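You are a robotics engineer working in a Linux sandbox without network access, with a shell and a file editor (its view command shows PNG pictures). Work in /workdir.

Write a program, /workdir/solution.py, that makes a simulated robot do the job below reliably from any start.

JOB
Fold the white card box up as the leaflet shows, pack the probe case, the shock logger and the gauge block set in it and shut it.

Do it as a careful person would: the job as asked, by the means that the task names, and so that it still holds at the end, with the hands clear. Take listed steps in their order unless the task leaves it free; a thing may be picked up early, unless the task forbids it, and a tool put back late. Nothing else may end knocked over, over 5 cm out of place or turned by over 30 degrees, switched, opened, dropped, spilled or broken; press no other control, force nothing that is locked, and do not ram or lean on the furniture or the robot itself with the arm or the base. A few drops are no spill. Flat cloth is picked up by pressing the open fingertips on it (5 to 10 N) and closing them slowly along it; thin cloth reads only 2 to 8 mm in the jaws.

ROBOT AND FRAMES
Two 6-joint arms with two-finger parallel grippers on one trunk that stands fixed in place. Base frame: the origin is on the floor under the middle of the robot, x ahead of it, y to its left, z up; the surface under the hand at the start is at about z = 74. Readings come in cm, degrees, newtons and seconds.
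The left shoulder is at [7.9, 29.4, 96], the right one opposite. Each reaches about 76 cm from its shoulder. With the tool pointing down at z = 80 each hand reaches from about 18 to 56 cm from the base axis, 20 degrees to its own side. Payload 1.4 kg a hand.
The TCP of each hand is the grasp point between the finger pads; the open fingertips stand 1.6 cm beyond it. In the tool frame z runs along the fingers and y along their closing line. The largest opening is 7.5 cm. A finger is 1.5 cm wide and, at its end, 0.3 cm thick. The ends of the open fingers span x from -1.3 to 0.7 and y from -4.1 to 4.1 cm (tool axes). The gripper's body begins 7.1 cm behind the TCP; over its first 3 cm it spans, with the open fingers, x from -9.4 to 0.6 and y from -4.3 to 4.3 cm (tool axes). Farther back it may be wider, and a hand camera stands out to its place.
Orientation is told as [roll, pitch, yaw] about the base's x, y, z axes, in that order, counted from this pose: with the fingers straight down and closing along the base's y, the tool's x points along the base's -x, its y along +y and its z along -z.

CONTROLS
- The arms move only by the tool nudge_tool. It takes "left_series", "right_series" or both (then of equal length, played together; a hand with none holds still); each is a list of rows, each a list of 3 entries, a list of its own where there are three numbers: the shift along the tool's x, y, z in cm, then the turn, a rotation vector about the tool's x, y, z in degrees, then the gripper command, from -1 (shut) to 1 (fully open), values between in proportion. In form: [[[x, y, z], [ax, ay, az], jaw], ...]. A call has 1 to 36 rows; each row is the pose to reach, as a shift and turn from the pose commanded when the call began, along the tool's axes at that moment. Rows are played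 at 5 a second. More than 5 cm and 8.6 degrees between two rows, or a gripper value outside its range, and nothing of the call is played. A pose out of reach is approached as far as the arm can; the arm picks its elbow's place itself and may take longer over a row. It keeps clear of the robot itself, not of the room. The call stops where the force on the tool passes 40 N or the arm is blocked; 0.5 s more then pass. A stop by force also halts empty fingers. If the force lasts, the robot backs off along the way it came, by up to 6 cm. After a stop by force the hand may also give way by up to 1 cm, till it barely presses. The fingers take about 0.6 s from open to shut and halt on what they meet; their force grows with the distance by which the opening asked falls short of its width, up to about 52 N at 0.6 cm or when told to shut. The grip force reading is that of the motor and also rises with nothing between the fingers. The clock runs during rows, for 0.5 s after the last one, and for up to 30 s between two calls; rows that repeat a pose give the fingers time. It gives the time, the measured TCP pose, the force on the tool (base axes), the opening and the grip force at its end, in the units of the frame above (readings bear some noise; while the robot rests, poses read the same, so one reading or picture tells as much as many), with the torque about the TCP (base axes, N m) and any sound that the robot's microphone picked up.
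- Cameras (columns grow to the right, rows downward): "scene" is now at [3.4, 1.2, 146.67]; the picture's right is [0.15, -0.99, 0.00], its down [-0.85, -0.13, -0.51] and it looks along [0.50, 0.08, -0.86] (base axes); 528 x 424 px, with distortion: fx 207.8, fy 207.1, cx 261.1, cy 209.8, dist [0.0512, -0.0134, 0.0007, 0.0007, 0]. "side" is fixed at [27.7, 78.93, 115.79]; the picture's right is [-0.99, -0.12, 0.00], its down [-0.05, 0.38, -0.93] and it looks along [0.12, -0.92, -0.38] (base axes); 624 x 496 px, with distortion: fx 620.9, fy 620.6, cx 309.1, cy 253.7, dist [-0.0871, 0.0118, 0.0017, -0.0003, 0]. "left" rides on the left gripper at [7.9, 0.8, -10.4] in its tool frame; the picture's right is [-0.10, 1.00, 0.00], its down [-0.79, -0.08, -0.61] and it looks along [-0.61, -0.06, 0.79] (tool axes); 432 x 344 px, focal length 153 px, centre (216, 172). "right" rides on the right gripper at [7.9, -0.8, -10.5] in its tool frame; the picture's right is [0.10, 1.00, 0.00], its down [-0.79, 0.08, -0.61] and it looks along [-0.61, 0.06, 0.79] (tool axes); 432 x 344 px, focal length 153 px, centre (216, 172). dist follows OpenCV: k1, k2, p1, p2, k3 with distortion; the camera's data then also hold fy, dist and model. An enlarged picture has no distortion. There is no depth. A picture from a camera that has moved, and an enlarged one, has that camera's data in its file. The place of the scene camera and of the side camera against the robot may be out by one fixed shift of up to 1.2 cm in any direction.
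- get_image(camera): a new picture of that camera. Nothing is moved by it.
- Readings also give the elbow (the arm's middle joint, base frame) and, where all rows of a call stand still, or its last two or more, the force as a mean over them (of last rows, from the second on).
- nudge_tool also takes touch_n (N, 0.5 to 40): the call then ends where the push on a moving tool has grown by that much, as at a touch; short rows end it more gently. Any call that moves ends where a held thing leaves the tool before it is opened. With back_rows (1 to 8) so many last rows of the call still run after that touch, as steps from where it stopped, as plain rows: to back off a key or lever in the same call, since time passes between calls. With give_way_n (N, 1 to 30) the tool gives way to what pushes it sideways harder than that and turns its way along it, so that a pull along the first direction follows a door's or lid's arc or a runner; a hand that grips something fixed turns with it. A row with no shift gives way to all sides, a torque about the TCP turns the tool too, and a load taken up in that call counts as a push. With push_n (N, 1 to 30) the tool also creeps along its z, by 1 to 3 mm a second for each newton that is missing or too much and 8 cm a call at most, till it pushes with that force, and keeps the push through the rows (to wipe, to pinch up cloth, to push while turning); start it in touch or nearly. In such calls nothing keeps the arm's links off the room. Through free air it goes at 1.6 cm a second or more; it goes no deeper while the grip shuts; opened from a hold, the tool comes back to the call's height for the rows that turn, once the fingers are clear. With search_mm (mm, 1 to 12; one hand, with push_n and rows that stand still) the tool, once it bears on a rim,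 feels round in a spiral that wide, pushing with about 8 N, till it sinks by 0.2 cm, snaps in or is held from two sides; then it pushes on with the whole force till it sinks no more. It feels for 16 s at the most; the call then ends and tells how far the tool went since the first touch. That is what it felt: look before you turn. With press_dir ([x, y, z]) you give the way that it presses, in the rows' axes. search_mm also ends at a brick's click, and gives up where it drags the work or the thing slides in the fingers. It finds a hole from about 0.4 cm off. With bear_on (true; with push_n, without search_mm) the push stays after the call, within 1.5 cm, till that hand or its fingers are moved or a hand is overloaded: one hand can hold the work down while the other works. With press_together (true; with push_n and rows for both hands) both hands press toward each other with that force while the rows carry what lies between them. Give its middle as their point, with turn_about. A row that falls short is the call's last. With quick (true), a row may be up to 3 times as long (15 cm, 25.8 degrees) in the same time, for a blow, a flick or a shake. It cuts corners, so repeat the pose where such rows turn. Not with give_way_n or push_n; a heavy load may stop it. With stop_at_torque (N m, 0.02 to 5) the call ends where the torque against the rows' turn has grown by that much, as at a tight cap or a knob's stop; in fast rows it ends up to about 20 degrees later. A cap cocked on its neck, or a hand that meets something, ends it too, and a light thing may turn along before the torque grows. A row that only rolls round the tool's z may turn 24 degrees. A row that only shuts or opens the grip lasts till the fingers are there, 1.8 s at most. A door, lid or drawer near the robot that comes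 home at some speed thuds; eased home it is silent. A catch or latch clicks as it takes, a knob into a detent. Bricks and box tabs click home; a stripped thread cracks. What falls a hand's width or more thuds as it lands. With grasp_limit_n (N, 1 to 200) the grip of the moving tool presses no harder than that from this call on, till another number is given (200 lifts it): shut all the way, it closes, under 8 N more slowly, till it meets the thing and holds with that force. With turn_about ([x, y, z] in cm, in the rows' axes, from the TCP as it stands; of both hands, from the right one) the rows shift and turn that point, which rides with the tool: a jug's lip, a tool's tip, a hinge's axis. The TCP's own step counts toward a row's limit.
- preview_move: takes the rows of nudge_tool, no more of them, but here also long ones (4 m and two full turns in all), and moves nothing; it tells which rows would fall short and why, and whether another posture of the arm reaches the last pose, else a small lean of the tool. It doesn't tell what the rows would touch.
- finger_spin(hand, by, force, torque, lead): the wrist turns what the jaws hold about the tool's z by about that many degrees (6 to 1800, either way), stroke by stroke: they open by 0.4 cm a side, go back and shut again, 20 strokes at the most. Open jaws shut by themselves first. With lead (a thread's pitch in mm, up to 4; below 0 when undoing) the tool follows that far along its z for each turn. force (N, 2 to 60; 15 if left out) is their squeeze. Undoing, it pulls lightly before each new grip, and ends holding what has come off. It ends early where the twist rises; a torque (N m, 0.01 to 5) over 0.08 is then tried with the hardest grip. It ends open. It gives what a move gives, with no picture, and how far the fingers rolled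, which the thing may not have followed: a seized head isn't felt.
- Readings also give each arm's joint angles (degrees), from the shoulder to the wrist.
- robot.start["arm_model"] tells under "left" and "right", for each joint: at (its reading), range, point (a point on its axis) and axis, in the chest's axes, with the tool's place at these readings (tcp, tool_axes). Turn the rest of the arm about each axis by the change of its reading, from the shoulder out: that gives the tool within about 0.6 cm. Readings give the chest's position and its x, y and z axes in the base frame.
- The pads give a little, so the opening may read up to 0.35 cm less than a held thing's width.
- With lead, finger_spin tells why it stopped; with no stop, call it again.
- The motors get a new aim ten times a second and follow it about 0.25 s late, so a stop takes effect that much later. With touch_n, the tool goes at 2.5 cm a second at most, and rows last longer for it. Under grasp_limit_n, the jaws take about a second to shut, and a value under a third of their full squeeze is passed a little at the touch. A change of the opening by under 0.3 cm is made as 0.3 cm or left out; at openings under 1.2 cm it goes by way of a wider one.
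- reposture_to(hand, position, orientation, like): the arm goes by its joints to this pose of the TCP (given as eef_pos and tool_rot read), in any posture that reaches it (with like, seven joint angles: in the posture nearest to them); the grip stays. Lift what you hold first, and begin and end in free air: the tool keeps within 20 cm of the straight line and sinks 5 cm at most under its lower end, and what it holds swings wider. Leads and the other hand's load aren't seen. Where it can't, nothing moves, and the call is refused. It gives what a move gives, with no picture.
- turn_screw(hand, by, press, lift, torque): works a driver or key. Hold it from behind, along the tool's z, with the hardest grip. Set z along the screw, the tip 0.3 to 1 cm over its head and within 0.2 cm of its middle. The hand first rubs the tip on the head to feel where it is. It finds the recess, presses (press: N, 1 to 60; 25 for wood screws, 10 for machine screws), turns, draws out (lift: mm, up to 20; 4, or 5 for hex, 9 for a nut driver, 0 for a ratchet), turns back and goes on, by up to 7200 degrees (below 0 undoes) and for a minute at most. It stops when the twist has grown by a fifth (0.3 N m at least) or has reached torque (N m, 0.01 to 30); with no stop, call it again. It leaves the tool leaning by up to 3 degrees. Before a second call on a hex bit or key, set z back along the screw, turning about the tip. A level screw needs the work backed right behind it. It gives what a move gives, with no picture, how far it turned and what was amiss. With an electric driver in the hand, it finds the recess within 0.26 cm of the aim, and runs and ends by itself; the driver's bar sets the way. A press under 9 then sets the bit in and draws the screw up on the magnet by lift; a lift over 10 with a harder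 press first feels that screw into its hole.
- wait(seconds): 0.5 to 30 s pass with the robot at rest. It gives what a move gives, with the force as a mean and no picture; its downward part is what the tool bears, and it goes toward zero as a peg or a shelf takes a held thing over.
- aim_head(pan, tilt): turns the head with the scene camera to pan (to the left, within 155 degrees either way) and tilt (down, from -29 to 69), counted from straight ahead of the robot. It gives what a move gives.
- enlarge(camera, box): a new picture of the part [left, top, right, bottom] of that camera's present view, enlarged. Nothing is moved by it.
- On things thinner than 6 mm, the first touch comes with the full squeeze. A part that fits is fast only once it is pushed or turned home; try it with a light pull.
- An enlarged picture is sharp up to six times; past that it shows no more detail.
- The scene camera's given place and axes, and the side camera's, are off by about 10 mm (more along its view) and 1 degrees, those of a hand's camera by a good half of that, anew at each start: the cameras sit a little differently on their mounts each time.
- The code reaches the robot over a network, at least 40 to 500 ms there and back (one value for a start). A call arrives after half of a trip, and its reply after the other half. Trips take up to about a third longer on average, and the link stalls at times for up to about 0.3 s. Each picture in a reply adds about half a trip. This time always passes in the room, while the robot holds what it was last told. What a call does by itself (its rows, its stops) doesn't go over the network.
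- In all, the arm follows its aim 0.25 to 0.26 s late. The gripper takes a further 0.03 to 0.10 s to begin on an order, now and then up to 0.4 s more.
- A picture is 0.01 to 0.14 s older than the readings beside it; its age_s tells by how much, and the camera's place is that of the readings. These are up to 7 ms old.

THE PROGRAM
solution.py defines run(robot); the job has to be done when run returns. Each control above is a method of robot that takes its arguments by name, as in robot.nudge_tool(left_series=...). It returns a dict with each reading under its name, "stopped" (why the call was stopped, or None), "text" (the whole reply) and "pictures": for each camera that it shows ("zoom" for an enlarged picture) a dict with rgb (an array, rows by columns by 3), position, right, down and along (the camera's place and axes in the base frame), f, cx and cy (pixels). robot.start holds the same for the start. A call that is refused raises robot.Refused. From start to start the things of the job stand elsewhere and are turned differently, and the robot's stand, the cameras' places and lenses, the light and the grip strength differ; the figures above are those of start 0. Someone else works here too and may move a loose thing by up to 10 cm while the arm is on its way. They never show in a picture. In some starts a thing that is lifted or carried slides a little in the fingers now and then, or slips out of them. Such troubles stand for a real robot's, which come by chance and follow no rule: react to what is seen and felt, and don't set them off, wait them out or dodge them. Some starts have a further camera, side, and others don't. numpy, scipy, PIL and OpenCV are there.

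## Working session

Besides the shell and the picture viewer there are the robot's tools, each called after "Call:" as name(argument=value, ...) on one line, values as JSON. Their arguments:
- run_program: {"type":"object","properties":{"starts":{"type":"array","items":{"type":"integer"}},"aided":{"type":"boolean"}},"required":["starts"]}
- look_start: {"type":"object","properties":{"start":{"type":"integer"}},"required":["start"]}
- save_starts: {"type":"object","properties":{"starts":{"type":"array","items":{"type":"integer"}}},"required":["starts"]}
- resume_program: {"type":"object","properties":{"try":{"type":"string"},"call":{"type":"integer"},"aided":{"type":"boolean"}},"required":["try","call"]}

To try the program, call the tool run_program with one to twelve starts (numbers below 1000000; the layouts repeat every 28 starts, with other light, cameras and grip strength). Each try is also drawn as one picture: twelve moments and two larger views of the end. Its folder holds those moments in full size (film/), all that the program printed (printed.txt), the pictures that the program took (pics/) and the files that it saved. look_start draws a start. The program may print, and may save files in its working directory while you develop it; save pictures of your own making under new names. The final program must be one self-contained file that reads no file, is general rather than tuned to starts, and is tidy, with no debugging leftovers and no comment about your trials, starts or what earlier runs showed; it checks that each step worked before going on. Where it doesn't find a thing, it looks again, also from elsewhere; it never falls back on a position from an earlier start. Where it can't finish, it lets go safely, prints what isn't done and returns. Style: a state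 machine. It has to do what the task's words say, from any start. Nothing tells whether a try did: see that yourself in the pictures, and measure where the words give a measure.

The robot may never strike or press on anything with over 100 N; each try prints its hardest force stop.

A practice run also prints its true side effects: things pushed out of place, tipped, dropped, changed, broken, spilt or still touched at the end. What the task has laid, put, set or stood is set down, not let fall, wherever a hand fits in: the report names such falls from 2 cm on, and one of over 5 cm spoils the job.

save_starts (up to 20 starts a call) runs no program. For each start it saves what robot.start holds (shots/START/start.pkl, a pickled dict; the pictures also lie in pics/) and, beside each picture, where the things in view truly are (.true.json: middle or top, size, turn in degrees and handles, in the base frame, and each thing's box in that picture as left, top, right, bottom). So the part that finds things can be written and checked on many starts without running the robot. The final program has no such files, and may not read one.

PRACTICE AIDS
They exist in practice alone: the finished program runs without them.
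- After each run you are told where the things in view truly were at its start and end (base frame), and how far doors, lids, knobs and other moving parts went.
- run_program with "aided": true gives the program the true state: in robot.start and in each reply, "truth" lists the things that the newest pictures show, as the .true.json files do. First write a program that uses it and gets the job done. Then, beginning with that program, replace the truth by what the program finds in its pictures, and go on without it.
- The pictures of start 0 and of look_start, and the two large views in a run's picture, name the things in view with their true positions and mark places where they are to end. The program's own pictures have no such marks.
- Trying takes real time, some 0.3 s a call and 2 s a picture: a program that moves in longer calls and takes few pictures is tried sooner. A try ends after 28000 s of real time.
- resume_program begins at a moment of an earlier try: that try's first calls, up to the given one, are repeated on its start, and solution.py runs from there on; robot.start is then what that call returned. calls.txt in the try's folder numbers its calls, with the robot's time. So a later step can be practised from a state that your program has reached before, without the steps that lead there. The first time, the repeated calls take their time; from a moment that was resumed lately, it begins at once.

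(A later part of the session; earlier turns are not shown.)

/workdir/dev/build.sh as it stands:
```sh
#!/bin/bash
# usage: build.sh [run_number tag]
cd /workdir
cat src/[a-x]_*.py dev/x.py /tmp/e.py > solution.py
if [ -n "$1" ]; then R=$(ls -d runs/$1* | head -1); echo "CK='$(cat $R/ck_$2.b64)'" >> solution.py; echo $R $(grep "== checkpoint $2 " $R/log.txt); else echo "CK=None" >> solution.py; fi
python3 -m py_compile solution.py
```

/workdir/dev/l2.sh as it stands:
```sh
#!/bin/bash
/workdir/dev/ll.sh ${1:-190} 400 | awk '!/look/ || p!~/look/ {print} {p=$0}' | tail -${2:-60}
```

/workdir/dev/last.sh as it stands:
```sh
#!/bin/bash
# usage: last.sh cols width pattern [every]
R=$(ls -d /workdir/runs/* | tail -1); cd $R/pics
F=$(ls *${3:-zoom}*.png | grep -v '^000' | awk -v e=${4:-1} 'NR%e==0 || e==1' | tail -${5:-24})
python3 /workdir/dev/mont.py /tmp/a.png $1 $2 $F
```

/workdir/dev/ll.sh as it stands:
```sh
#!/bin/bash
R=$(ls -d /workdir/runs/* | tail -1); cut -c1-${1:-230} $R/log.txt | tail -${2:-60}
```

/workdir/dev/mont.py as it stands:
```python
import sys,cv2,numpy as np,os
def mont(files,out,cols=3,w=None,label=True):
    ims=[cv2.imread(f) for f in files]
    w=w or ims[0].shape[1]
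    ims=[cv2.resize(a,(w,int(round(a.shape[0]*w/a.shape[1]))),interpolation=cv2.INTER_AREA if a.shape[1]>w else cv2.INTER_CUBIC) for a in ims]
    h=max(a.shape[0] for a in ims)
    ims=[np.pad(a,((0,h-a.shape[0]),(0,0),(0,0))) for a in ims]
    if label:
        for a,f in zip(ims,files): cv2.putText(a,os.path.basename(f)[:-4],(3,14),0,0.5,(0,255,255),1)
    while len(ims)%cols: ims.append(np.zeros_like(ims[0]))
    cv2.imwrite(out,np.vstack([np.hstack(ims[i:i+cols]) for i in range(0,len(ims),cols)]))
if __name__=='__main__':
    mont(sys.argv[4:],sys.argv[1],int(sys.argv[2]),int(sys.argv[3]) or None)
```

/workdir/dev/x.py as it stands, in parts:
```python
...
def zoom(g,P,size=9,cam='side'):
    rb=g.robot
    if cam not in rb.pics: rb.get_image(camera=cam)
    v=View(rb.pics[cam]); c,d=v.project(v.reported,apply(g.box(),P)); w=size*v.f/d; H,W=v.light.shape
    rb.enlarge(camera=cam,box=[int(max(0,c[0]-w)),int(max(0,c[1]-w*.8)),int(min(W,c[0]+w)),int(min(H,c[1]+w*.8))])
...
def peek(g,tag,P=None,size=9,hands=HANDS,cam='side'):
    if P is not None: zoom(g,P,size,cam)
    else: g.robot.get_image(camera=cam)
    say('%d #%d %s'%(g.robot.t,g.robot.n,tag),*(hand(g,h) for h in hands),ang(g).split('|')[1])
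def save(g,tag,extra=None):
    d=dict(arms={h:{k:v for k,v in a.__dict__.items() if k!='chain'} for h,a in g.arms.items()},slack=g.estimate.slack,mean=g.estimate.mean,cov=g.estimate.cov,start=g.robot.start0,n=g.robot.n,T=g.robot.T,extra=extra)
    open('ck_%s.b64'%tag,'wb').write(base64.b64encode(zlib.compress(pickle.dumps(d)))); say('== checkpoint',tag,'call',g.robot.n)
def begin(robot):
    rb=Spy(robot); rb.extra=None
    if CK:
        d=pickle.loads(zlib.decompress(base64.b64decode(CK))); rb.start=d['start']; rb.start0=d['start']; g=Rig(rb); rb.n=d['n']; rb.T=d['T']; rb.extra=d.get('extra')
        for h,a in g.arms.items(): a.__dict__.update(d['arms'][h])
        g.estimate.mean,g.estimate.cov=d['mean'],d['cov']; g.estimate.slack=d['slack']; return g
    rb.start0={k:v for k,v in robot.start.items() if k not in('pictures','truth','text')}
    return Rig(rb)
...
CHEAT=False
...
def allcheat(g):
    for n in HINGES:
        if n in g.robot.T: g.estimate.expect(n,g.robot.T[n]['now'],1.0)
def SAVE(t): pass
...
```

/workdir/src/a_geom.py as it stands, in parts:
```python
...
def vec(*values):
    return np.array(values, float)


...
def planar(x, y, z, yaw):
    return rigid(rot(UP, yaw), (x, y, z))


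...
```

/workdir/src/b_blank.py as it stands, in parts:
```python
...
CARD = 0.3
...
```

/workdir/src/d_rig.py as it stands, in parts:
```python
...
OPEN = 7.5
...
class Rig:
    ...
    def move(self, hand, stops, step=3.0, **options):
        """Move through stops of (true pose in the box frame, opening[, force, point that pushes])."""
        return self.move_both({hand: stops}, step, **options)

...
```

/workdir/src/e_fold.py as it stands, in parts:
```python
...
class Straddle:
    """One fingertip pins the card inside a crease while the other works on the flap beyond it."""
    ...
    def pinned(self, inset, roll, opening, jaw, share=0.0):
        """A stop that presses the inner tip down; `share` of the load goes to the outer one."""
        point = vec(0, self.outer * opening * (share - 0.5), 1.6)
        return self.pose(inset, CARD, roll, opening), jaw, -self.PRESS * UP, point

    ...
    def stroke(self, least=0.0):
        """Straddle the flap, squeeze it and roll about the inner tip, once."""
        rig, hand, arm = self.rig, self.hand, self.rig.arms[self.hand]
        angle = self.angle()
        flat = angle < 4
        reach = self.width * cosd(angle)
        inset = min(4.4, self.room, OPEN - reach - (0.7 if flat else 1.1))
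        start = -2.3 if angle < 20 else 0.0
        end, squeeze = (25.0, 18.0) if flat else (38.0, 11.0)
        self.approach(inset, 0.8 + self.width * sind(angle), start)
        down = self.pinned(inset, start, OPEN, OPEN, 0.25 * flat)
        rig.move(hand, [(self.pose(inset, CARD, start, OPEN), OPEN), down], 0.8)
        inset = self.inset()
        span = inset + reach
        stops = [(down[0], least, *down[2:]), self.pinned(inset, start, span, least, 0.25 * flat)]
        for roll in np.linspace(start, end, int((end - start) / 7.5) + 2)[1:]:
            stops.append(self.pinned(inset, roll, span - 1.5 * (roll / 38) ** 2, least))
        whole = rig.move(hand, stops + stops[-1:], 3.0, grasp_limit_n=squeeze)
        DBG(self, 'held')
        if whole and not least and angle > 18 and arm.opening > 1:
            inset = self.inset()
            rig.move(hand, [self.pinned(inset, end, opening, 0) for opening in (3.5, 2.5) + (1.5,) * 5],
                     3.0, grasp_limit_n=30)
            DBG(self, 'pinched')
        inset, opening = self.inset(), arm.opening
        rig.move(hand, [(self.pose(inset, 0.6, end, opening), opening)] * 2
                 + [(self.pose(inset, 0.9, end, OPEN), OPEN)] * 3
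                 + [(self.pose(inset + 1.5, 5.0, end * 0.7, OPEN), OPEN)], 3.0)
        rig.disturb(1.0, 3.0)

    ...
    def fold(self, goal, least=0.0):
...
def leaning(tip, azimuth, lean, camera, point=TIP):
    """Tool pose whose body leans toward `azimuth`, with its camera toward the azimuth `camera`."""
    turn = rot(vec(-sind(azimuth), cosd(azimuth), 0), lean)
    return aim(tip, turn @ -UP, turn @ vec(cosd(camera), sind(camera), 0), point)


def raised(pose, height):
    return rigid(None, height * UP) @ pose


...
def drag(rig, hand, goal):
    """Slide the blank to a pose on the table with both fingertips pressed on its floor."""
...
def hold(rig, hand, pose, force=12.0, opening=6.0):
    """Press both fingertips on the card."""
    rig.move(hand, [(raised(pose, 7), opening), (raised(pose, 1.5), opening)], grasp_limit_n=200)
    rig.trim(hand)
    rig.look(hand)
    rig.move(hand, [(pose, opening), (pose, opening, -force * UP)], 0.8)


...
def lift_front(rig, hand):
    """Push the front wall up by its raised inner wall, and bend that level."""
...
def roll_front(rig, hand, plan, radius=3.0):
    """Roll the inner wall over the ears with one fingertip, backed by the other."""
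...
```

```bash
cd /workdir; dev/l2.sh 190 60 | sed 's/be[+-]=-[0-9]*//g'; dev/last.sh 4 400 zoom 1 8
```

```text
493 #260 look l m0.53/25 box 40.2 -12.8 y90 t0 (-0.1 -0.1 +1)| F=50 T=12 I=33 s+=84 fe+=89  s-=86 fe-=94 
499 #264 F75 h47 l tips [11.1  2.8  5.1] [8.2 2.7 7.9] w4.0 g0 F[1 1 0]  F=75(50) T=12 I=33 s+=84 fe+=89  s-=86 fe-=94 
502 #266 F90 h56 l tips [9.2 2.7 3.8] [5.5 2.7 7.5] w5.2 g0 F[1 0 3]  F=89(50) T=16(12) I=41(33) s+=84 fe+=89  s-=86 fe-=94 
504 #268 F91 h84 l tips [8.7 2.7 1.9] [4.6 2.7 6.1] w5.9 g0 F[1 1 4]  F=91(50) T=25(12) I=59(33) s+=84 fe+=92(89)  s-=86 fe-=94 
506 #270 F91 h100 l tips [8.3 2.7 1.9] [4.6 2.7 5.3] w5.0 g1 F[3 2 6]  F=91(50) T=29(12) I=69(33) s+=84 fe+=92(89)  s-=85 fe-=94 
509 #272 F90 h115 l tips [8.1 2.7 1.8] [4.7 2.6 4.3] w4.3 g0 F[1 1 3]  F=91(50) T=30(12) I=87(33) s+=84 fe+=92(89)  s-=85 fe-=94 
511 #274 F90 h130 l tips [8.  2.7 2. ] [5.1 2.7 3.7] w3.4 g3 F[2 0 2]  F=90(50) T=31(12) I=101(33) s+=84 fe+=91  s-=86 fe-=91(94) 
   >> stopped in row 4 (left hand): the held thing left the tool; the commanded pose is now the measured one
515 #277 F90 h145 l tips [7.9 2.7 2.2] [5.3 2.7 3.3] w2.9 g3 F[1 0 2]  F=89(50) T=32(12) I=110(33) s+=85 fe+=90  s-=86 fe-=90(94) 
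   >> stopped in row 5 (left hand): the held thing left the tool; the commanded pose is now the measured one
519 #280 F90 h160 l tips [7.8 2.7 2.4] [5.8 2.7 2.8] w2.0 g3 F[3 1 3]  F=90(50) T=34(12) I=121(33) s+=87(84) fe+=90  s-=87 fe-=90(94) 
   >> stopped in row 4 (left hand): the held thing left the tool; the commanded pose is now the measured one
524 #283 F90 h173 l tips [7.8 2.7 2.5] [6.4 2.7 2.6] w1.3 g8 F[3 0 0]  F=90(50) T=47(12) I=122(33) s+=87(84) fe+=90  s-=87 fe-=90(94) 
   >> stopped in row 3 (left hand): the held thing left the tool; the commanded pose is now the measured one
527 #286 F90 h180 l tips [7.7 2.6 2.5] [6.6 2.6 2.5] w1.1 g6 F[5 0 0]  F=90(50) T=53(12) I=121(33) s+=88(84) fe+=90  s-=88 fe-=90(94) 
== checkpoint rolled call 286
530 #288 shut l tips [7.9 2.6 2.3] [7.1 2.6 2.3] w0.8 g42 F[ 0 -1  8]  F=91(50) T=58(12) I=122(33) s+=88(84) fe+=90  s-=88 fe-=90(94) 
== checkpoint shut call 288
533 #290 free l tips [11.2  2.6  8.7] [3.7 2.6 8.7] w7.5 g0 F[ 1  1 -1]  F=52 T=30(12) I=72(33) s+=86 fe+=88  s-=87 fe-=89(94) 
```

View /tmp/a.png

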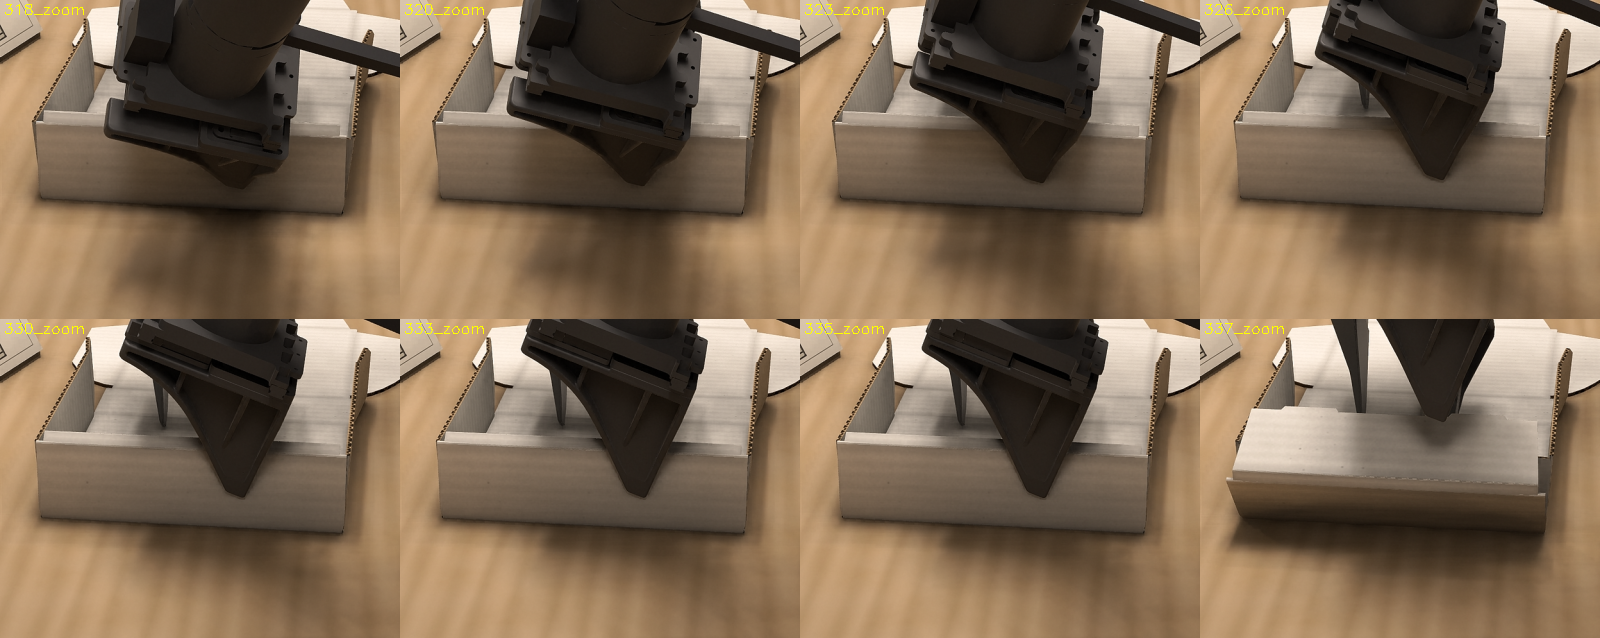

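```bash
cd /workdir
python3 - <<'E'
s=open('/workdir/src/e_fold.py').read()
s=s.replace('''        stops = [(down[0], least, *down[2:]), self.pinned(inset, start, span, least, 0.25 * flat)]
        for roll in np.linspace(start, end, int((end - start) / 7.5) + 2)[1:]:
            stops.append(self.pinned(inset, roll, span - 1.5 * (roll / 38) ** 2, least))''','''        first = least and least + 0.7
        stops = [(down[0], first, *down[2:]), self.pinned(inset, start, first or span, first, 0.25 * flat)]
        for roll in np.linspace(start, end, int((end - start) / 7.5) + 2)[1:]:
            jaw = np.interp(roll, (start, end), (first, least))
            stops.append(self.pinned(inset, roll, jaw or span - 1.5 * (roll / 38) ** 2, jaw))''')
open('/workdir/src/e_fold.py','w').write(s)
E
cat > /tmp/e.py <<'E'
def run(robot):
    global DBG,CHEAT,SAVE
    g=begin(robot); rb=g.robot; CHEAT=True; allcheat(g); SAVE=lambda t,x=None: save(g,t,x)
    DBG=lambda s,t: peek(g,t,vec(10,0,3),14,['right'])
    Straddle(g,'right','top',1.5,5.23,[0,1,0],pitch=10,room=3.8).fold(24,5.2)
    save(g,'hook')
    drag(g,'right',planar(40,-11.5,74,90))
    hold(g,'right',leaning(vec(-5,0,CARD),180,38,180),18)
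    save(g,'hold')
    DBG=lambda s,t: peek(g,t,vec(10,0,3),12,['left'])
    lift_front(g,'left')
    save(g,'lifted')
    roll_front(g,'left',((75,35,12,45,1.0,0,0),(90,42,14,45,1.0,2,0),(91,58,26,45,0.6,3,0),(91,68,32,42,0.2,4,1),(90,75,40,36,0,4,2),(90,80,50,30,0,4,4),(90,83,62,22,0,4,5),(90,85,75,12,0,4,6),(90,88,85,4,0,4,7),(90,90,90,0,0,4,8)))
E
dev/build.sh 063 ears
```

```text
runs/063_start0 == checkpoint ears call 195
```

Call:
resume_program(try="063_start0", call=195, aided=true)

```text
start 0: the program ran to its end; ended at 561 s after 111 calls; force stops 0; side effects: cal box is still touched; picture: runs/065_start0/film.png
truly, at the start (base frame, cm): white card box middle [39.1, -13.5, 74.1], turned 180.0 degrees; probe case middle [40.9, 23.1, 75.4], turned -91.0 degrees; white card box inside top [39.1, -13.7, 74.3], turned 180.0 degrees; shock logger middle [33.2, 22.9, 75.4], turned -84.0 degrees; gauge block set middle [48.6, 23.4, 75.3], turned -86.0 degrees; white card box right front ear middle [27.6, -2.6, 74.1], turned to -0.0 degrees (shut 90.0, open 0.0); white card box right side middle [27.5, -13.4, 74.1], turned to 0.0 degrees (shut 90.0, open 0.0); white card box front wall middle [39.2, -2.9, 74.1], turned to -0.0 degrees (shut 90.0, open 0.0); white card box wall top middle [39.2, -0.1, 74.1], turned to -0.0 degrees (shut 90.0, open 0.0); goods tray middle [40.9, 23.1, 74.5], turned -88.0 degrees; white card box inner wall middle [39.2, 2.7, 74.1], turned to 0.0 degrees (shut 90.0, open 0.0); white card box right back ear middle [27.4, -24.0, 74.1], turned to 0.0 degrees (shut 90.0, open 0.0); white card box back wall middle [39.0, -24.1, 74.1], turned to -0.0 degrees (shut 90.0, open 0.0); white card box left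 front ear middle [50.8, -2.8, 74.1], turned to -0.0 degrees (shut 90.0, open 0.0); white card box left side middle [50.7, -13.6, 74.1], turned to 0.0 degrees (shut 90.0, open 0.0); white card box right lid wing middle [28.3, -34.4, 74.1], turned to 0.0 degrees (shut 90.0, open 0.0)
truly, at the end (base frame, cm): white card box middle [40.3, -12.8, 74.1], turned -179.0 degrees; probe case middle [40.9, 23.1, 75.4], turned -91.0 degrees; white card box inside top [40.3, -13.0, 74.3], turned -179.0 degrees; shock logger middle [33.2, 22.9, 75.4], turned -84.0 degrees; gauge block set middle [48.6, 23.4, 75.3], turned -86.0 degrees; white card box back wall middle [40.4, -23.4, 74.1], turned to 0.2 degrees (shut 90.0, open 0.0); white card box right front ear middle [33.8, -5.0, 76.8], turned to 88.6 degrees (shut 90.0, open 0.0); white card box inner wall middle [40.2, -3.9, 79.9], turned to 39.1 degrees (shut 90.0, open 0.0); white card box wall top middle [40.1, -1.8, 78.4], turned to 57.2 degrees (shut 90.0, open 0.0); white card box left back ear middle [50.2, -23.2, 76.6], turned to -11.2 degrees (shut 90.0, open 0.0); white card box front wall middle [40.2, -3.1, 76.1], turned to 52.1 degrees (shut 90.0, open 0.0); white card box left side middle [49.6, -12.7, 76.6], turned to 87.1 degrees (shut 90.0, open 0.0); white card box right back ear middle [30.7, -23.5, 76.6], turned to -7.4 degrees (shut 90.0, open 0.0); white card box right side middle [31.0, -12.9, 76.6], turned to 86.0 degrees (shut 90.0, open 0.0); white card box lid middle [40.6, -33.5, 74.2], turned to -0.2 degrees (shut 90.0, open 0.0); white card box left front ear middle [46.5, -4.9, 76.7], turned to 88.9 degrees (shut 90.0, open 0.0)
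truly, parts that move: white card box right front ear turns from 90 (shut) to 0 (open) degrees: -0 at the start, -7.4 to 148.8 on the way, 88.6 at the end; white card box right side turns from 90 (shut) to 0 (open) degrees: 0 at the start, 0 to 90.5 on the way, 86 at the end; white card box front wall turns from 90 (shut) to 0 (open) degrees: -0 at the start, -0.1 to 90.9 on the way, 52.1 at the end; white card box wall top turns from 90 (shut) to 0 (open) degrees: -0 at the start, -0.2 to 98.2 on the way, 57.2 at the end; white card box inner wall turns from 90 (shut) to 0 (open) degrees: 0 at the start, -1.4 to 73.1 on the way, 39.1 at the end; white card box right back ear turns from 90 (shut) to 0 (open) degrees: 0 at the start, -7.6 to 0 on the way, -7.4 at the end; white card box back wall turns from 90 (shut) to 0 (open) degrees: -0 at the start, -0.2 to 2 on the way, 0.2 at the end; white card box left front ear turns from 90 (shut) to 0 (open) degrees: -0 at the start, -11.3 to 157.7 on the way, 88.9 at the end
```

```bash
cd /workdir; dev/l2.sh 190 60 | sed 's/be[+-]=-[0-9]*//g'; dev/last.sh 4 400 zoom 1 8
```

```text
372 #197 look r m0.78/124 box 40.8 -14.6 y89 t0 (+0.5 +0.7 +1)| s+=84 fe+=89  s-=84 fe-=94 
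382 #203 held r tips [17.5  1.6  2.5] [13.   1.5  0.1] w5.1 g0 F[ 2 -1 16]  s+=84 fe+=88  s-=84 fe-=94 
387 #206 look r m0.72/104 box 40.8 -14.6 y89 t0 (+0.5 +0.4 +1)| T=2 s+=84 fe+=88  s-=84 fe-=94 
397 #211 held r tips [17.3  1.9  2.4] [12.6  1.7 -0.1] w5.3 g4 F[ 3 -2 14]  T=20(2) I=15(-1) s+=84 fe+=88  s-=84 fe-=94 
402 #214 look r m0.70/105 box 40.8 -14.5 y89 t0 (+0.1 +0.1 +1)| T=5 s+=84 fe+=88  s-=84 fe-=94 
413 #219 held r tips [17.1  2.1  2.3] [12.4  2.  -0.1] w5.3 g3 F[ 3 -1 14]  T=26(5) I=14(-1) s+=84 fe+=88  s-=84 fe-=94 
418 #222 look r m0.72/105 box 40.8 -14.7 y89 t0 (+0.1 +0.1 +1)| T=8 s+=84 fe+=88  s-=84 fe-=93 
   >> stopped in row 9 (right hand): the held thing left the tool; the commanded pose is now the measured one
433 #228 held r tips [16.7  2.1  3.1] [12.7  2.  -0.1] w5.2 g0 F[ 5 -2 12]  T=15(8) s+=84 fe+=88  s-=84 fe-=93 
438 #231 look r m0.79/120 box 40.8 -15.4 y89 t0 (+0.0 +0.0 +1)| T=15 s+=84 fe+=88  s-=84 fe-=93 
452 #236 held r tips [16.2  2.   3.1] [12.3  1.9 -0.2] w5.1 g4 F[ 4 -1 13]  T=52(15) I=11(0) s+=84 fe+=88  s-=84 fe-=93 
457 #239 look r m0.75/114 box 40.8 -16.2 y90 t0 (+0.1 -0.0 +1)| T=24 s+=84 fe+=88  s-=84 fe-=93 
== checkpoint hook call 239
460 #241 look r m0.79/96 box 40.8 -16.2 y90 t0 (+0.0 -0.1 +1)| T=24 s+=84 fe+=88  s-=84 fe-=93 
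== checkpoint hold call 258
501 #260 look l m0.48/79 box 40.1 -12.7 y90 t0 (-0.0 +0.1 +2)| T=24 s+=84 fe+=88  s-=84 fe-=93 
505 #262 under l tips [15.5  3.   2.4] [15.5  3.   2.4] w0.0 g39 F[ 3 -1 -3]  F=5(0) T=38(24) I=5(1) s+=84 fe+=88  s-=84 fe-=93 
507 #264 F25 h53 l tips [14.8  3.2  4.6] [14.8  3.2  4.6] w0.0 g40 F[ 1 -2 -4]  F=17(0) T=40(24) I=5(1) s+=84 fe+=88  s-=84 fe-=93 
509 #266 F45 h58 l tips [12.6  3.3  6.1] [12.6  3.3  6.1] w0.0 g39 F[5 1 0]  F=29(0) T=53(24) I=9(1) s+=84 fe+=88  s-=84 fe-=93 
511 #268 F65 h62 l tips [9.2 2.8 7.7] [9.2 2.8 7.7] w0.0 g38 F[4 1 2]  F=56(0) T=52(24) I=9(1) s+=84 fe+=88  s-=84 fe-=93 
514 #270 F85 h66 l tips [6.  2.8 7.5] [6.  2.8 7.5] w0.0 g39 F[2 2 3]  F=81(0) T=51(24) I=9(1) s+=84 fe+=88  s-=84 fe-=93 
515 #272 F94 h78 l tips [4.5 2.8 6.4] [4.5 2.8 6.4] w0.0 g38 F[2 1 4]  F=91(0) T=59(24) I=11(1) s+=84 fe+=97(88)  s-=84 fe-=97(93) 
517 #274 F94 h92 l tips [4.4 2.7 5.7] [4.4 2.7 5.7] w0.0 g38 F[3 3 5]  F=91(0) T=67(24) I=13(1) s+=85 fe+=98(88)  s-=85 fe-=98(93) 
521 #276 look l m0.35/19 box 40.1 -12.7 y90 t0 (-0.0 +0.1 +2)| F=49(57) T=34(24) s+=85 fe+=89  s-=85 fe-=94 
== checkpoint lifted call 276
523 #278 look l m0.55/40 box 40.1 -12.7 y90 t0 (-2.3 +0.1 +8)| F=49 T=34 s+=85 fe+=89  s-=85 fe-=94 
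529 #281 F75 h47 l tips [10.8  6.1  4.9] [7.8 5.7 7.9] w4.3 g0 F[3 3 3]  F=78(49) T=38(34) s+=85 fe+=89  s-=85 fe-=94 
531 #283 F90 h56 l tips [9.1 6.2 3.2] [5.1 5.7 7.2] w5.7 g1 F[2 1 3]  F=91(49) T=52(34) I=5(2) s+=85 fe+=94(89)  s-=85 fe-=94 
534 #285 F91 h84 l tips [8.7 6.2 1.3] [4.3 5.6 5.8] w6.3 g0 F[3 1 4]  F=91(49) T=71(34) I=12(2) s+=86 fe+=97(89)  s-=86 fe-=97 
536 #287 F91 h100 l tips [8.1 6.  1.5] [4.2 5.5 5.2] w5.4 g1 F[4 1 6]  F=91(49) T=78(34) I=14(2) s+=87 fe+=98(89)  s-=87 fe-=98(94) 
538 #289 F90 h115 l tips [8.  6.  1.3] [4.6 5.5 3.9] w4.3 g3 F[ 3 -1  5]  F=90(49) T=98(34) I=18(2) s+=90(85) fe+=93(89)  s-=91(85) fe-=94 
   >> stopped in row 3 (left hand): the held thing left the tool; the commanded pose is now the measured one
541 #292 F90 h130 l tips [8.  6.  1.6] [4.9 5.6 3.4] w3.6 g3 F[3 1 4]  F=90(49) T=98(34) I=30(2) s+=90(85) fe+=91  s-=91(85) fe-=93 
   >> stopped in row 4 (left hand): the held thing left the tool; the commanded pose is now the measured one
545 #295 F90 h145 l tips [7.9 6.  2. ] [5.3 5.7 3.1] w2.9 g5 F[3 1 3]  F=90(49) T=98(34) I=43(2) s+=90(85) fe+=90  s-=91(85) fe-=91 
   >> stopped in row 5 (left hand): the held thing left the tool; the commanded pose is now the measured one
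549 #298 F90 h160 l tips [7.9 5.8 2.4] [6.1 5.7 2.8] w1.8 g39 F[4 1 4]  F=89(49) T=96(34) I=63(2) s+=90(85) fe+=90  s-=91(85) fe-=90(94) 
552 #300 F90 h173 l tips [7.9 5.8 2.5] [6.1 5.6 2.7] w1.8 g49 F[6 2 3]  F=89(49) T=96(34) I=64(2) s+=90(85) fe+=90  s-=90(85) fe-=90(94) 
554 #302 F90 h180 l tips [7.8 5.8 3.1] [6.  5.6 3.2] w1.8 g48 F[8 2 3]  F=89(49) T=95(34) I=66(2) s+=90(85) fe+=90  s-=90(85) fe-=90(94) 
== checkpoint rolled call 302
556 #304 shut l tips [8.  5.8 2.5] [6.3 5.6 2.6] w1.8 g47 F[ 3  1 10]  F=90(49) T=88(34) I=73(2) s+=89(85) fe+=90  s-=89(85) fe-=90(94) 
== checkpoint shut call 304
559 #306 free l tips [11.4  6.6  8.6] [4.  5.7 8.6] w7.5 g0 F[ 0 -1  0]  F=52(49) T=57(34) I=39(2) s+=86 fe+=89  s-=87 fe-=89(94) 
```

```bash
cd /workdir
cat > /tmp/e.py <<'E'
def run(robot):
    global DBG,CHEAT,SAVE
    g=begin(robot); rb=g.robot; CHEAT=True; allcheat(g)
    zoom(g,vec(7,-5,1),3,'scene'); zoom(g,vec(7,5,1),3,'scene'); zoom(g,vec(7,-5,1),3,'right');  zoom(g,vec(7,5,1),3,'right'); zoom(g,vec(7,-5,4),3,'side'); zoom(g,vec(7,-3,2),5,'left')
    stop=rb.extra
    for k in range(3):
        g.move('left',[(stop[0],3.2,vec(-4,0,0))]*3)
        peek(g,'open',None,9,['left'])
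        for w in (2.4,1.8,1.3,0.9):
            g.move('left',[(stop[0],w,vec(-4,0,0))]*2)
            peek(g,'w%.1f'%w,None,9,['left'])
E
dev/build.sh 065 shut
```

```text
runs/065_start0 == checkpoint shut call 304
```

Call:
resume_program(try="065_start0", call=304, aided=true)

```text
start 0: the program ran to its end; ended at 598 s after 43 calls; force stops 0; side effects: cal box is still touched; cal box front is still touched; cal box inner is still touched; picture: runs/066_start0/film.png
truly, at the start (base frame, cm): white card box middle [39.1, -13.5, 74.1], turned 180.0 degrees; probe case middle [40.9, 23.1, 75.4], turned -91.0 degrees; white card box inside top [39.1, -13.7, 74.3], turned 180.0 degrees; shock logger middle [33.2, 22.9, 75.4], turned -84.0 degrees; gauge block set middle [48.6, 23.4, 75.3], turned -86.0 degrees; white card box right front ear middle [27.6, -2.6, 74.1], turned to -0.0 degrees (shut 90.0, open 0.0); white card box right side middle [27.5, -13.4, 74.1], turned to 0.0 degrees (shut 90.0, open 0.0); white card box front wall middle [39.2, -2.9, 74.1], turned to -0.0 degrees (shut 90.0, open 0.0); white card box wall top middle [39.2, -0.1, 74.1], turned to -0.0 degrees (shut 90.0, open 0.0); goods tray middle [40.9, 23.1, 74.5], turned -88.0 degrees; white card box inner wall middle [39.2, 2.7, 74.1], turned to 0.0 degrees (shut 90.0, open 0.0); white card box right back ear middle [27.4, -24.0, 74.1], turned to 0.0 degrees (shut 90.0, open 0.0); white card box back wall middle [39.0, -24.1, 74.1], turned to -0.0 degrees (shut 90.0, open 0.0); white card box left front ear middle [50.8, -2.8, 74.1], turned to -0.0 degrees (shut 90.0, open 0.0); white card box left side middle [50.7, -13.6, 74.1], turned to 0.0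 degrees (shut 90.0, open 0.0); white card box right lid wing middle [28.3, -34.4, 74.1], turned to 0.0 degrees (shut 90.0, open 0.0)
truly, at the end (base frame, cm): white card box middle [40.5, -12.8, 74.1], turned -176.0 degrees; probe case middle [40.9, 23.1, 75.4], turned -91.0 degrees; white card box inside top [40.5, -13.0, 74.3], turned -176.0 degrees; shock logger middle [33.2, 22.9, 75.4], turned -84.0 degrees; gauge block set middle [48.6, 23.4, 75.3], turned -86.0 degrees; white card box right front ear middle [33.7, -5.5, 76.7], turned to 91.3 degrees (shut 90.0, open 0.0); white card box back wall middle [41.2, -23.4, 74.1], turned to 0.2 degrees (shut 90.0, open 0.0); white card box wall top middle [40.0, -5.0, 79.2], turned to 72.2 degrees (shut 90.0, open 0.0); white card box inner wall middle [40.1, -5.7, 76.9], turned to 97.9 degrees (shut 90.0, open 0.0); white card box front wall middle [40.0, -4.7, 76.6], turned to 90.5 degrees (shut 90.0, open 0.0); white card box right side middle [31.3, -13.4, 76.6], turned to 88.3 degrees (shut 90.0, open 0.0); white card box left back ear middle [50.9, -22.7, 76.6], turned to -11.1 degrees (shut 90.0, open 0.0); white card box right back ear middle [31.6, -23.9, 76.6], turned to -7.4 degrees (shut 90.0, open 0.0); white card box left side middle [49.7, -12.2, 76.6], turned to 88.3 degrees (shut 90.0, open 0.0); white card box lid middle [41.9, -33.5, 74.2], turned to -0.1 degrees (shut 90.0, open 0.0); white card box left lid wing middle [52.4, -33.1, 74.2], turned to 0.3 degrees (shut 90.0, open 0.0)
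truly, parts that move: white card box right front ear turns from 90 (shut) to 0 (open) degrees: -0 at the start, -0 to 98.1 on the way, 91.3 at the end; white card box right side turns from 90 (shut) to 0 (open) degrees: 0 at the start, 0 to 90.5 on the way, 88.3 at the end; white card box front wall turns from 90 (shut) to 0 (open) degrees: -0 at the start, -0.1 to 90.9 on the way, 90.5 at the end; white card box wall top turns from 90 (shut) to 0 (open) degrees: -0 at the start, -0.1 to 98.2 on the way, 72.2 at the end; white card box inner wall turns from 90 (shut) to 0 (open) degrees: 0 at the start, -1.4 to 98.4 on the way, 97.9 at the end; white card box right back ear turns from 90 (shut) to 0 (open) degrees: 0 at the start, -7.6 to 0 on the way, -7.4 at the end; white card box back wall turns from 90 (shut) to 0 (open) degrees: -0 at the start, -0.1 to 2 on the way, 0.2 at the end; white card box left front ear turns from 90 (shut) to 0 (open) degrees: -0 at the start, -0 to 98.1 on the way, 90 at the end
```

```bash
cd /workdir; dev/l2.sh 190 60 | sed 's/be[+-]=-[0-9]*//g'; dev/last.sh 3 520 zoom 1 6
```

```text
563 #316 open l tips [8.  5.8 2.7] [4.8 5.4 2.9] w3.2 g2 F[5 1 0]  F=89 T=81(88) I=60(73) s+=88 fe+=90  s-=88 fe-=90? 
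565 #318 w2.4 l tips [7.9 5.8 2.7] [5.6 5.6 2.8] w2.3 g4 F[4 1 1]  F=91 T=86 I=67(73) s+=89 fe+=92  s-=89 fe-=90? 
   >> stopped in row 2 (left hand): the held thing left the tool; the commanded pose is now the measured one
568 #321 w1.8 l tips [7.9 5.9 2.9] [6.2 5.8 3. ] w1.7 g4 F[4 0 2]  F=89 T=84(88) I=80(73) s+=89 fe+=90  s-=89 fe-=90? 
570 #323 w1.3 l tips [7.8 5.9 2.9] [6.3 5.8 3. ] w1.6 g22 F[4 1 3]  F=90 T=81(88) I=84(73) s+=89 fe+=91  s-=89 fe-=90? 
572 #325 w0.9 l tips [7.8 5.9 2.9] [6.5 5.9 2.9] w1.3 g30 F[5 1 3]  F=90 T=73(88) I=96(73) s+=88 fe+=91  s-=88 fe-=90? 
   >> left hand out of reach, approached as far as the arm can: row 1 (row 1: the arm can't take that pose from this posture; short by 0.0 cm and 3.0 degrees)
574 #327 open l tips [8.5 5.8 3. ] [5.2 5.6 3.1] w3.2 g0 F[-1  0  0]  F=87(90) T=72(88) I=73 s+=88 fe+=89  s-=88 fe-=90? 
   >> stopped in row 2 (left hand): the held thing left the tool; the commanded pose is now the measured one
578 #330 w2.4 l tips [7.7 5.8 2.9] [5.3 5.6 3. ] w2.4 g2 F[1 0 2]  F=90 T=77(88) I=73 s+=88 fe+=92  s-=88 fe-=90? 
580 #332 w1.8 l tips [7.7 5.8 2.9] [5.8 5.7 3. ] w1.9 g3 F[5 1 2]  F=90 T=80(88) I=80(73) s+=88 fe+=92  s-=88 fe-=90? 
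582 #334 w1.3 l tips [7.8 5.8 2.9] [6.2 5.7 3. ] w1.5 g19 F[2 0 2]  F=90 T=78(88) I=87(73) s+=89 fe+=91  s-=88 fe-=90? 
584 #336 w0.9 l tips [7.7 5.9 2.9] [6.4 5.8 2.9] w1.3 g31 F[5 1 3]  F=90 T=72(88) I=98(73) s+=88 fe+=91  s-=88 fe-=90? 
586 #338 open l tips [7.9 5.7 3. ] [4.7 5.5 3.2] w3.2 g2 F[3 1 2]  F=88 T=68(88) I=71 s+=87 fe+=89  s-=87 fe-=90? 
588 #340 w2.4 l tips [7.8 5.7 3. ] [5.6 5.6 3.1] w2.2 g3 F[3 0 2]  F=90 T=75(88) I=78(73) s+=88 fe+=92  s-=88 fe-=90? 
   >> stopped in row 2 (left hand): the held thing left the tool; the commanded pose is now the measured one
592 #343 w1.8 l tips [7.9 5.6 2.9] [6.1 5.5 3. ] w1.7 g2 F[7 2 1]  F=90 T=81(88) I=82(73) s+=89 fe+=91  s-=89 fe-=90? 
594 #345 w1.3 l tips [7.8 5.6 2.9] [6.3 5.5 3. ] w1.5 g16 F[3 0 2]  F=90 T=78(88) I=87(73) s+=89 fe+=91  s-=88 fe-=90? 
596 #347 w0.9 l tips [7.8 5.6 2.9] [6.5 5.6 3. ] w1.3 g34 F[5 1 2]  F=90 T=72(88) I=98(73) s+=88 fe+=91  s-=88 fe-=90? 
```

View /tmp/a.png

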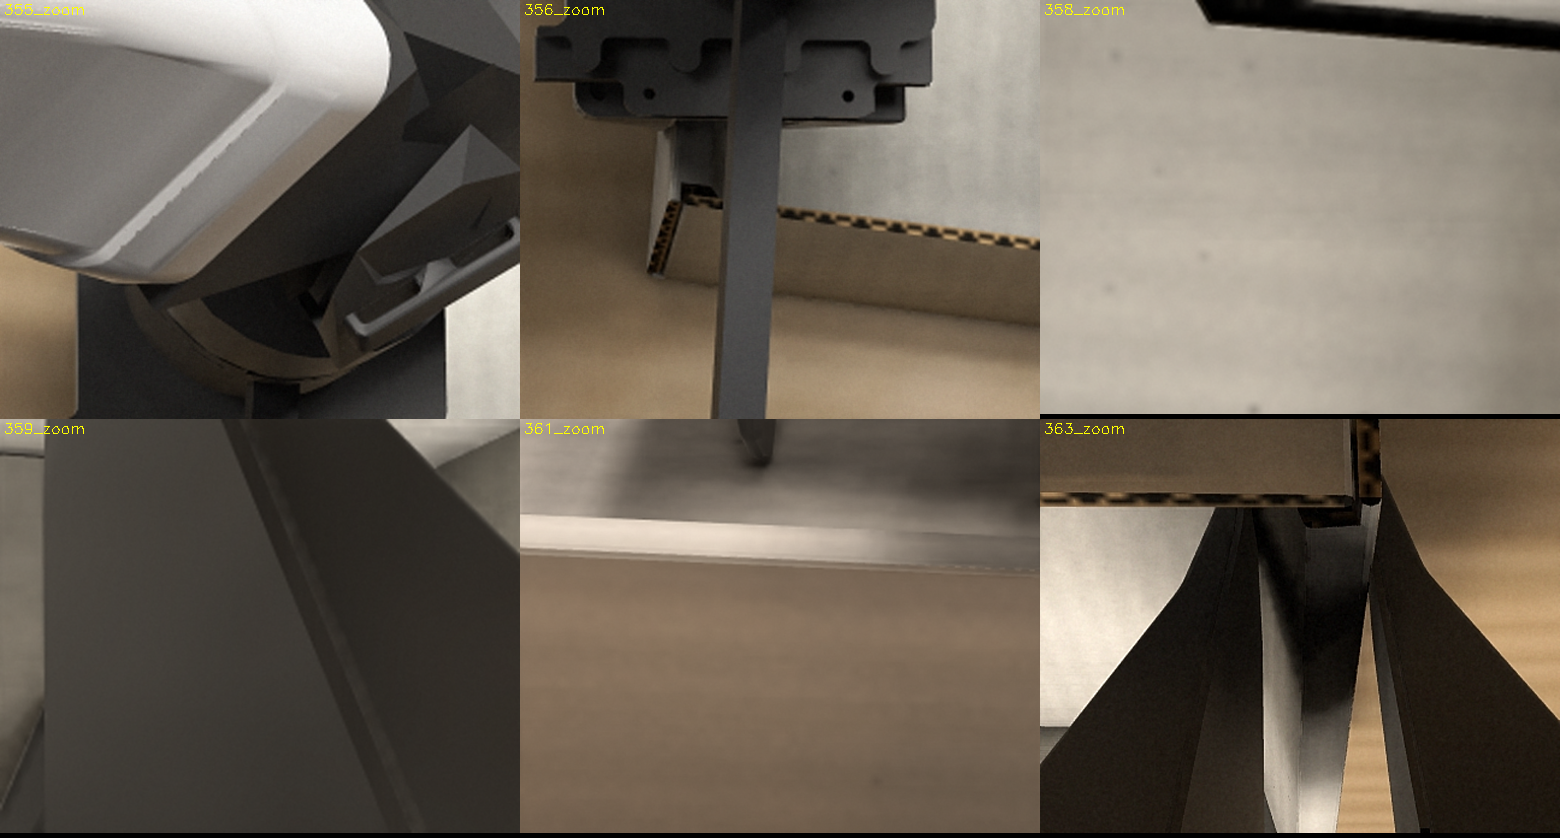

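```bash
cd /workdir; cat > /tmp/e.py <<'E'
def run(robot):
    global DBG,CHEAT,SAVE
    g=begin(robot); rb=g.robot; CHEAT=True; allcheat(g)
    stop=rb.extra
    g.move('left',[(stop[0],3.2,vec(-4,0,0))]*3)
    low=raised(stop[0],-1.3)
    g.move('left',[(low,3.2,vec(-4,0,0))]*3)
    peek(g,'open',None,9,['left'])
    for w in (1.8,1.3,0.9,0.5,0,0,1.0,1.3,1.8,3):
        g.move('left',[(low,w,vec(-3,0,0))]*3)
        peek(g,'w%.1f'%w,None,9,['left'])
    g.move('left',[(low,OPEN)]*4+[(raised(low,9),OPEN)],1.5)
    peek(g,'free',vec(8,0,3),12,['left'])
E
dev/build.sh 065 shut
```

```text
runs/065_start0 == checkpoint shut call 304
```

Call:
resume_program(try="065_start0", call=304, aided=true)

```text
start 0: the program ran to its end; ended at 586 s after 25 calls; force stops 0; side effects: cal box is still touched; picture: runs/067_start0/film.png
truly, at the start (base frame, cm): white card box middle [39.1, -13.5, 74.1], turned 180.0 degrees; probe case middle [40.9, 23.1, 75.4], turned -91.0 degrees; white card box inside top [39.1, -13.7, 74.3], turned 180.0 degrees; shock logger middle [33.2, 22.9, 75.4], turned -84.0 degrees; gauge block set middle [48.6, 23.4, 75.3], turned -86.0 degrees; white card box right front ear middle [27.6, -2.6, 74.1], turned to -0.0 degrees (shut 90.0, open 0.0); white card box right side middle [27.5, -13.4, 74.1], turned to 0.0 degrees (shut 90.0, open 0.0); white card box front wall middle [39.2, -2.9, 74.1], turned to -0.0 degrees (shut 90.0, open 0.0); white card box wall top middle [39.2, -0.1, 74.1], turned to -0.0 degrees (shut 90.0, open 0.0); goods tray middle [40.9, 23.1, 74.5], turned -88.0 degrees; white card box inner wall middle [39.2, 2.7, 74.1], turned to 0.0 degrees (shut 90.0, open 0.0); white card box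 right back ear middle [27.4, -24.0, 74.1], turned to 0.0 degrees (shut 90.0, open 0.0); white card box back wall middle [39.0, -24.1, 74.1], turned to -0.0 degrees (shut 90.0, open 0.0); white card box left front ear middle [50.8, -2.8, 74.1], turned to -0.0 degrees (shut 90.0, open 0.0); white card box left side middle [50.7, -13.6, 74.1], turned to 0.0 degrees (shut 90.0, open 0.0); white card box right lid wing middle [28.3, -34.4, 74.1], turned to 0.0 degrees (shut 90.0, open 0.0)
truly, at the end (base frame, cm): white card box middle [40.3, -12.8, 74.1], turned -179.0 degrees; probe case middle [40.9, 23.1, 75.4], turned -91.0 degrees; white card box inside top [40.3, -13.0, 74.3], turned -179.0 degrees; shock logger middle [33.2, 22.9, 75.4], turned -84.0 degrees; gauge block set middle [48.6, 23.4, 75.3], turned -86.0 degrees; white card box back wall middle [40.4, -23.5, 74.1], turned to 0.2 degrees (shut 90.0, open 0.0); white card box wall top middle [40.1, -5.0, 79.2], turned to 69.6 degrees (shut 90.0, open 0.0); white card box left back ear middle [50.2, -23.2, 76.6], turned to -11.1 degrees (shut 90.0, open 0.0); white card box inner wall middle [40.1, -5.4, 76.9], turned to 108.5 degrees (shut 90.0, open 0.0); white card box front wall middle [40.1, -4.7, 76.6], turned to 89.8 degrees (shut 90.0, open 0.0); white card box left side middle [49.5, -12.7, 76.6], turned to 88.3 degrees (shut 90.0, open 0.0); white card box right back ear middle [30.9, -23.6, 76.6], turned to -7.4 degrees (shut 90.0, open 0.0); white card box right side middle [31.0, -13.0, 76.6], turned to 88.3 degrees (shut 90.0, open 0.0); white card box lid middle [40.6, -33.6, 74.2], turned to -0.2 degrees (shut 90.0, open 0.0); white card box left lid wing middle [51.2, -33.7, 74.2],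 turned to 0.3 degrees (shut 90.0, open 0.0); white card box right lid wing middle [30.0, -34.1, 74.2], turned to 0.1 degrees (shut 90.0, open 0.0)
truly, parts that move: white card box right front ear turns from 90 (shut) to 0 (open) degrees: -0 at the start, -0 to -0 on the way, -0 at the end; white card box right side turns from 90 (shut) to 0 (open) degrees: 0 at the start, 0 to 89.2 on the way, 88.3 at the end; white card box front wall turns from 90 (shut) to 0 (open) degrees: -0 at the start, -0 to 90.5 on the way, 89.8 at the end; white card box wall top turns from 90 (shut) to 0 (open) degrees: -0 at the start, -0 to 88.1 on the way, 69.6 at the end; white card box inner wall turns from 90 (shut) to 0 (open) degrees: 0 at the start, 0 to 110.5 on the way, 108.5 at the end; white card box right back ear turns from 90 (shut) to 0 (open) degrees: 0 at the start, -7.5 to 0 on the way, -7.4 at the end; white card box back wall turns from 90 (shut) to 0 (open) degrees: -0 at the start, -0 to 0.2 on the way, 0.2 at the end; white card box left front ear turns from 90 (shut) to 0 (open) degrees: -0 at the start, -0 to -0 on the way, -0 at the end
```

```bash
cd /workdir; dev/l2.sh 190 60 | sed 's/be[+-]=-[0-9]*//g'
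```

```text
560 #307 open l tips [7.9 5.8 2.4] [4.9 5.4 2.5] w3.1 g2 F[4 2 5]  F=90 T=87 I=57(73) s+=89 fe+=90?  s-=89 fe-=90? 
563 #309 w1.8 l tips [7.9 5.8 2.3] [5.9 5.6 2.3] w2.0 g16 F[5 1 6]  F=90 T=88 I=73 s+=89 fe+=90?  s-=89 fe-=90? 
565 #311 w1.3 l tips [7.8 5.8 2.3] [6.1 5.6 2.3] w1.7 g31 F[5 2 5]  F=90 T=79(88) I=86(73) s+=89 fe+=90?  s-=89 fe-=90? 
567 #313 w0.9 l tips [7.8 5.8 2.3] [6.8 5.7 2.3] w1.0 g24 F[4 1 6]  F=90 T=70(88) I=110(73) s+=89 fe+=90?  s-=88 fe-=90? 
569 #315 w0.5 l tips [7.8 5.8 2.3] [6.8 5.7 2.3] w0.9 g39 F[2 0 5]  F=90 T=70(88) I=110(73) s+=89 fe+=90?  s-=88 fe-=90? 
571 #317 w0.0 l tips [7.8 5.8 2.3] [6.9 5.7 2.3] w0.9 g52 F[3 0 5]  F=90 T=70(88) I=110(73) s+=89 fe+=90?  s-=88 fe-=90? 
573 #319 w0.0 l tips [7.8 5.8 2.3] [6.9 5.7 2.3] w0.9 g52 F[3 0 5]  F=90 T=70(88) I=110(73) s+=89 fe+=90?  s-=88 fe-=90? 
575 #321 w1.0 l tips [7.8 5.7 1.9] [6.7 5.6 1.9] w1.1 g13 F[4 1 4]  F=90 T=69(88) I=109(73) s+=88 fe+=90?  s-=88 fe-=90? 
577 #323 w1.3 l tips [7.8 5.7 1.9] [6.7 5.6 1.9] w1.1 g12 F[4 1 4]  F=90 T=70(88) I=109(73) s+=88 fe+=90?  s-=88 fe-=90? 
579 #325 w1.8 l tips [7.9 5.7 1.9] [6.1 5.5 1.9] w1.9 g1 F[3 0 3]  F=90 T=70(88) I=109(73) s+=88 fe+=90?  s-=88 fe-=90? 
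581 #327 w3.0 l tips [8.  5.7 1.5] [5.  5.4 1.7] w3.0 g0 F[3 1 2]  F=90 T=70(88) I=109(73) s+=88 fe+=90?  s-=88 fe-=90? 
585 #329 free l tips [11.4  6.5  9.4] [4.  5.6 9.4] w7.5 g0 F[0 1 0]  F=90 T=70(88) I=109(73) s+=88 fe+=90?  s-=88 fe-=90? 
```

```bash
cd /workdir; ls runs/067_start0; tail -30 runs/067_start0/calls.txt | cut -c1-220; grep -il "click" runs/*/*.txt | head; cat dev/ll.sh
```

```text
calls.txt
film
film.png
log.txt
moves.txt
pics
printed.txt
solution.py
300 552.6 s enlarge
301 554.2 s nudge_tool
302 554.6 s enlarge
303 556.4 s nudge_tool
304 556.7 s enlarge
305 559.1 s nudge_tool
306 560.6 s nudge_tool
307 561.0 s get_image
308 563.1 s nudge_tool
309 563.4 s get_image
310 565.5 s nudge_tool
311 565.9 s get_image
312 567.6 s nudge_tool
313 567.9 s get_image
314 569.8 s nudge_tool
315 570.2 s get_image
316 571.7 s nudge_tool
317 572.1 s get_image
318 573.7 s nudge_tool
319 574.0 s get_image
320 575.5 s nudge_tool
321 575.8 s get_image
322 577.5 s nudge_tool
323 577.8 s get_image
324 579.7 s nudge_tool
325 580.1 s get_image
326 581.9 s nudge_tool
327 582.2 s get_image
328 585.4 s nudge_tool
329 585.8 s enlarge
#!/bin/bash
R=$(ls -d /workdir/runs/* | tail -1); cut -c1-${1:-230} $R/log.txt | tail -${2:-60}
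```

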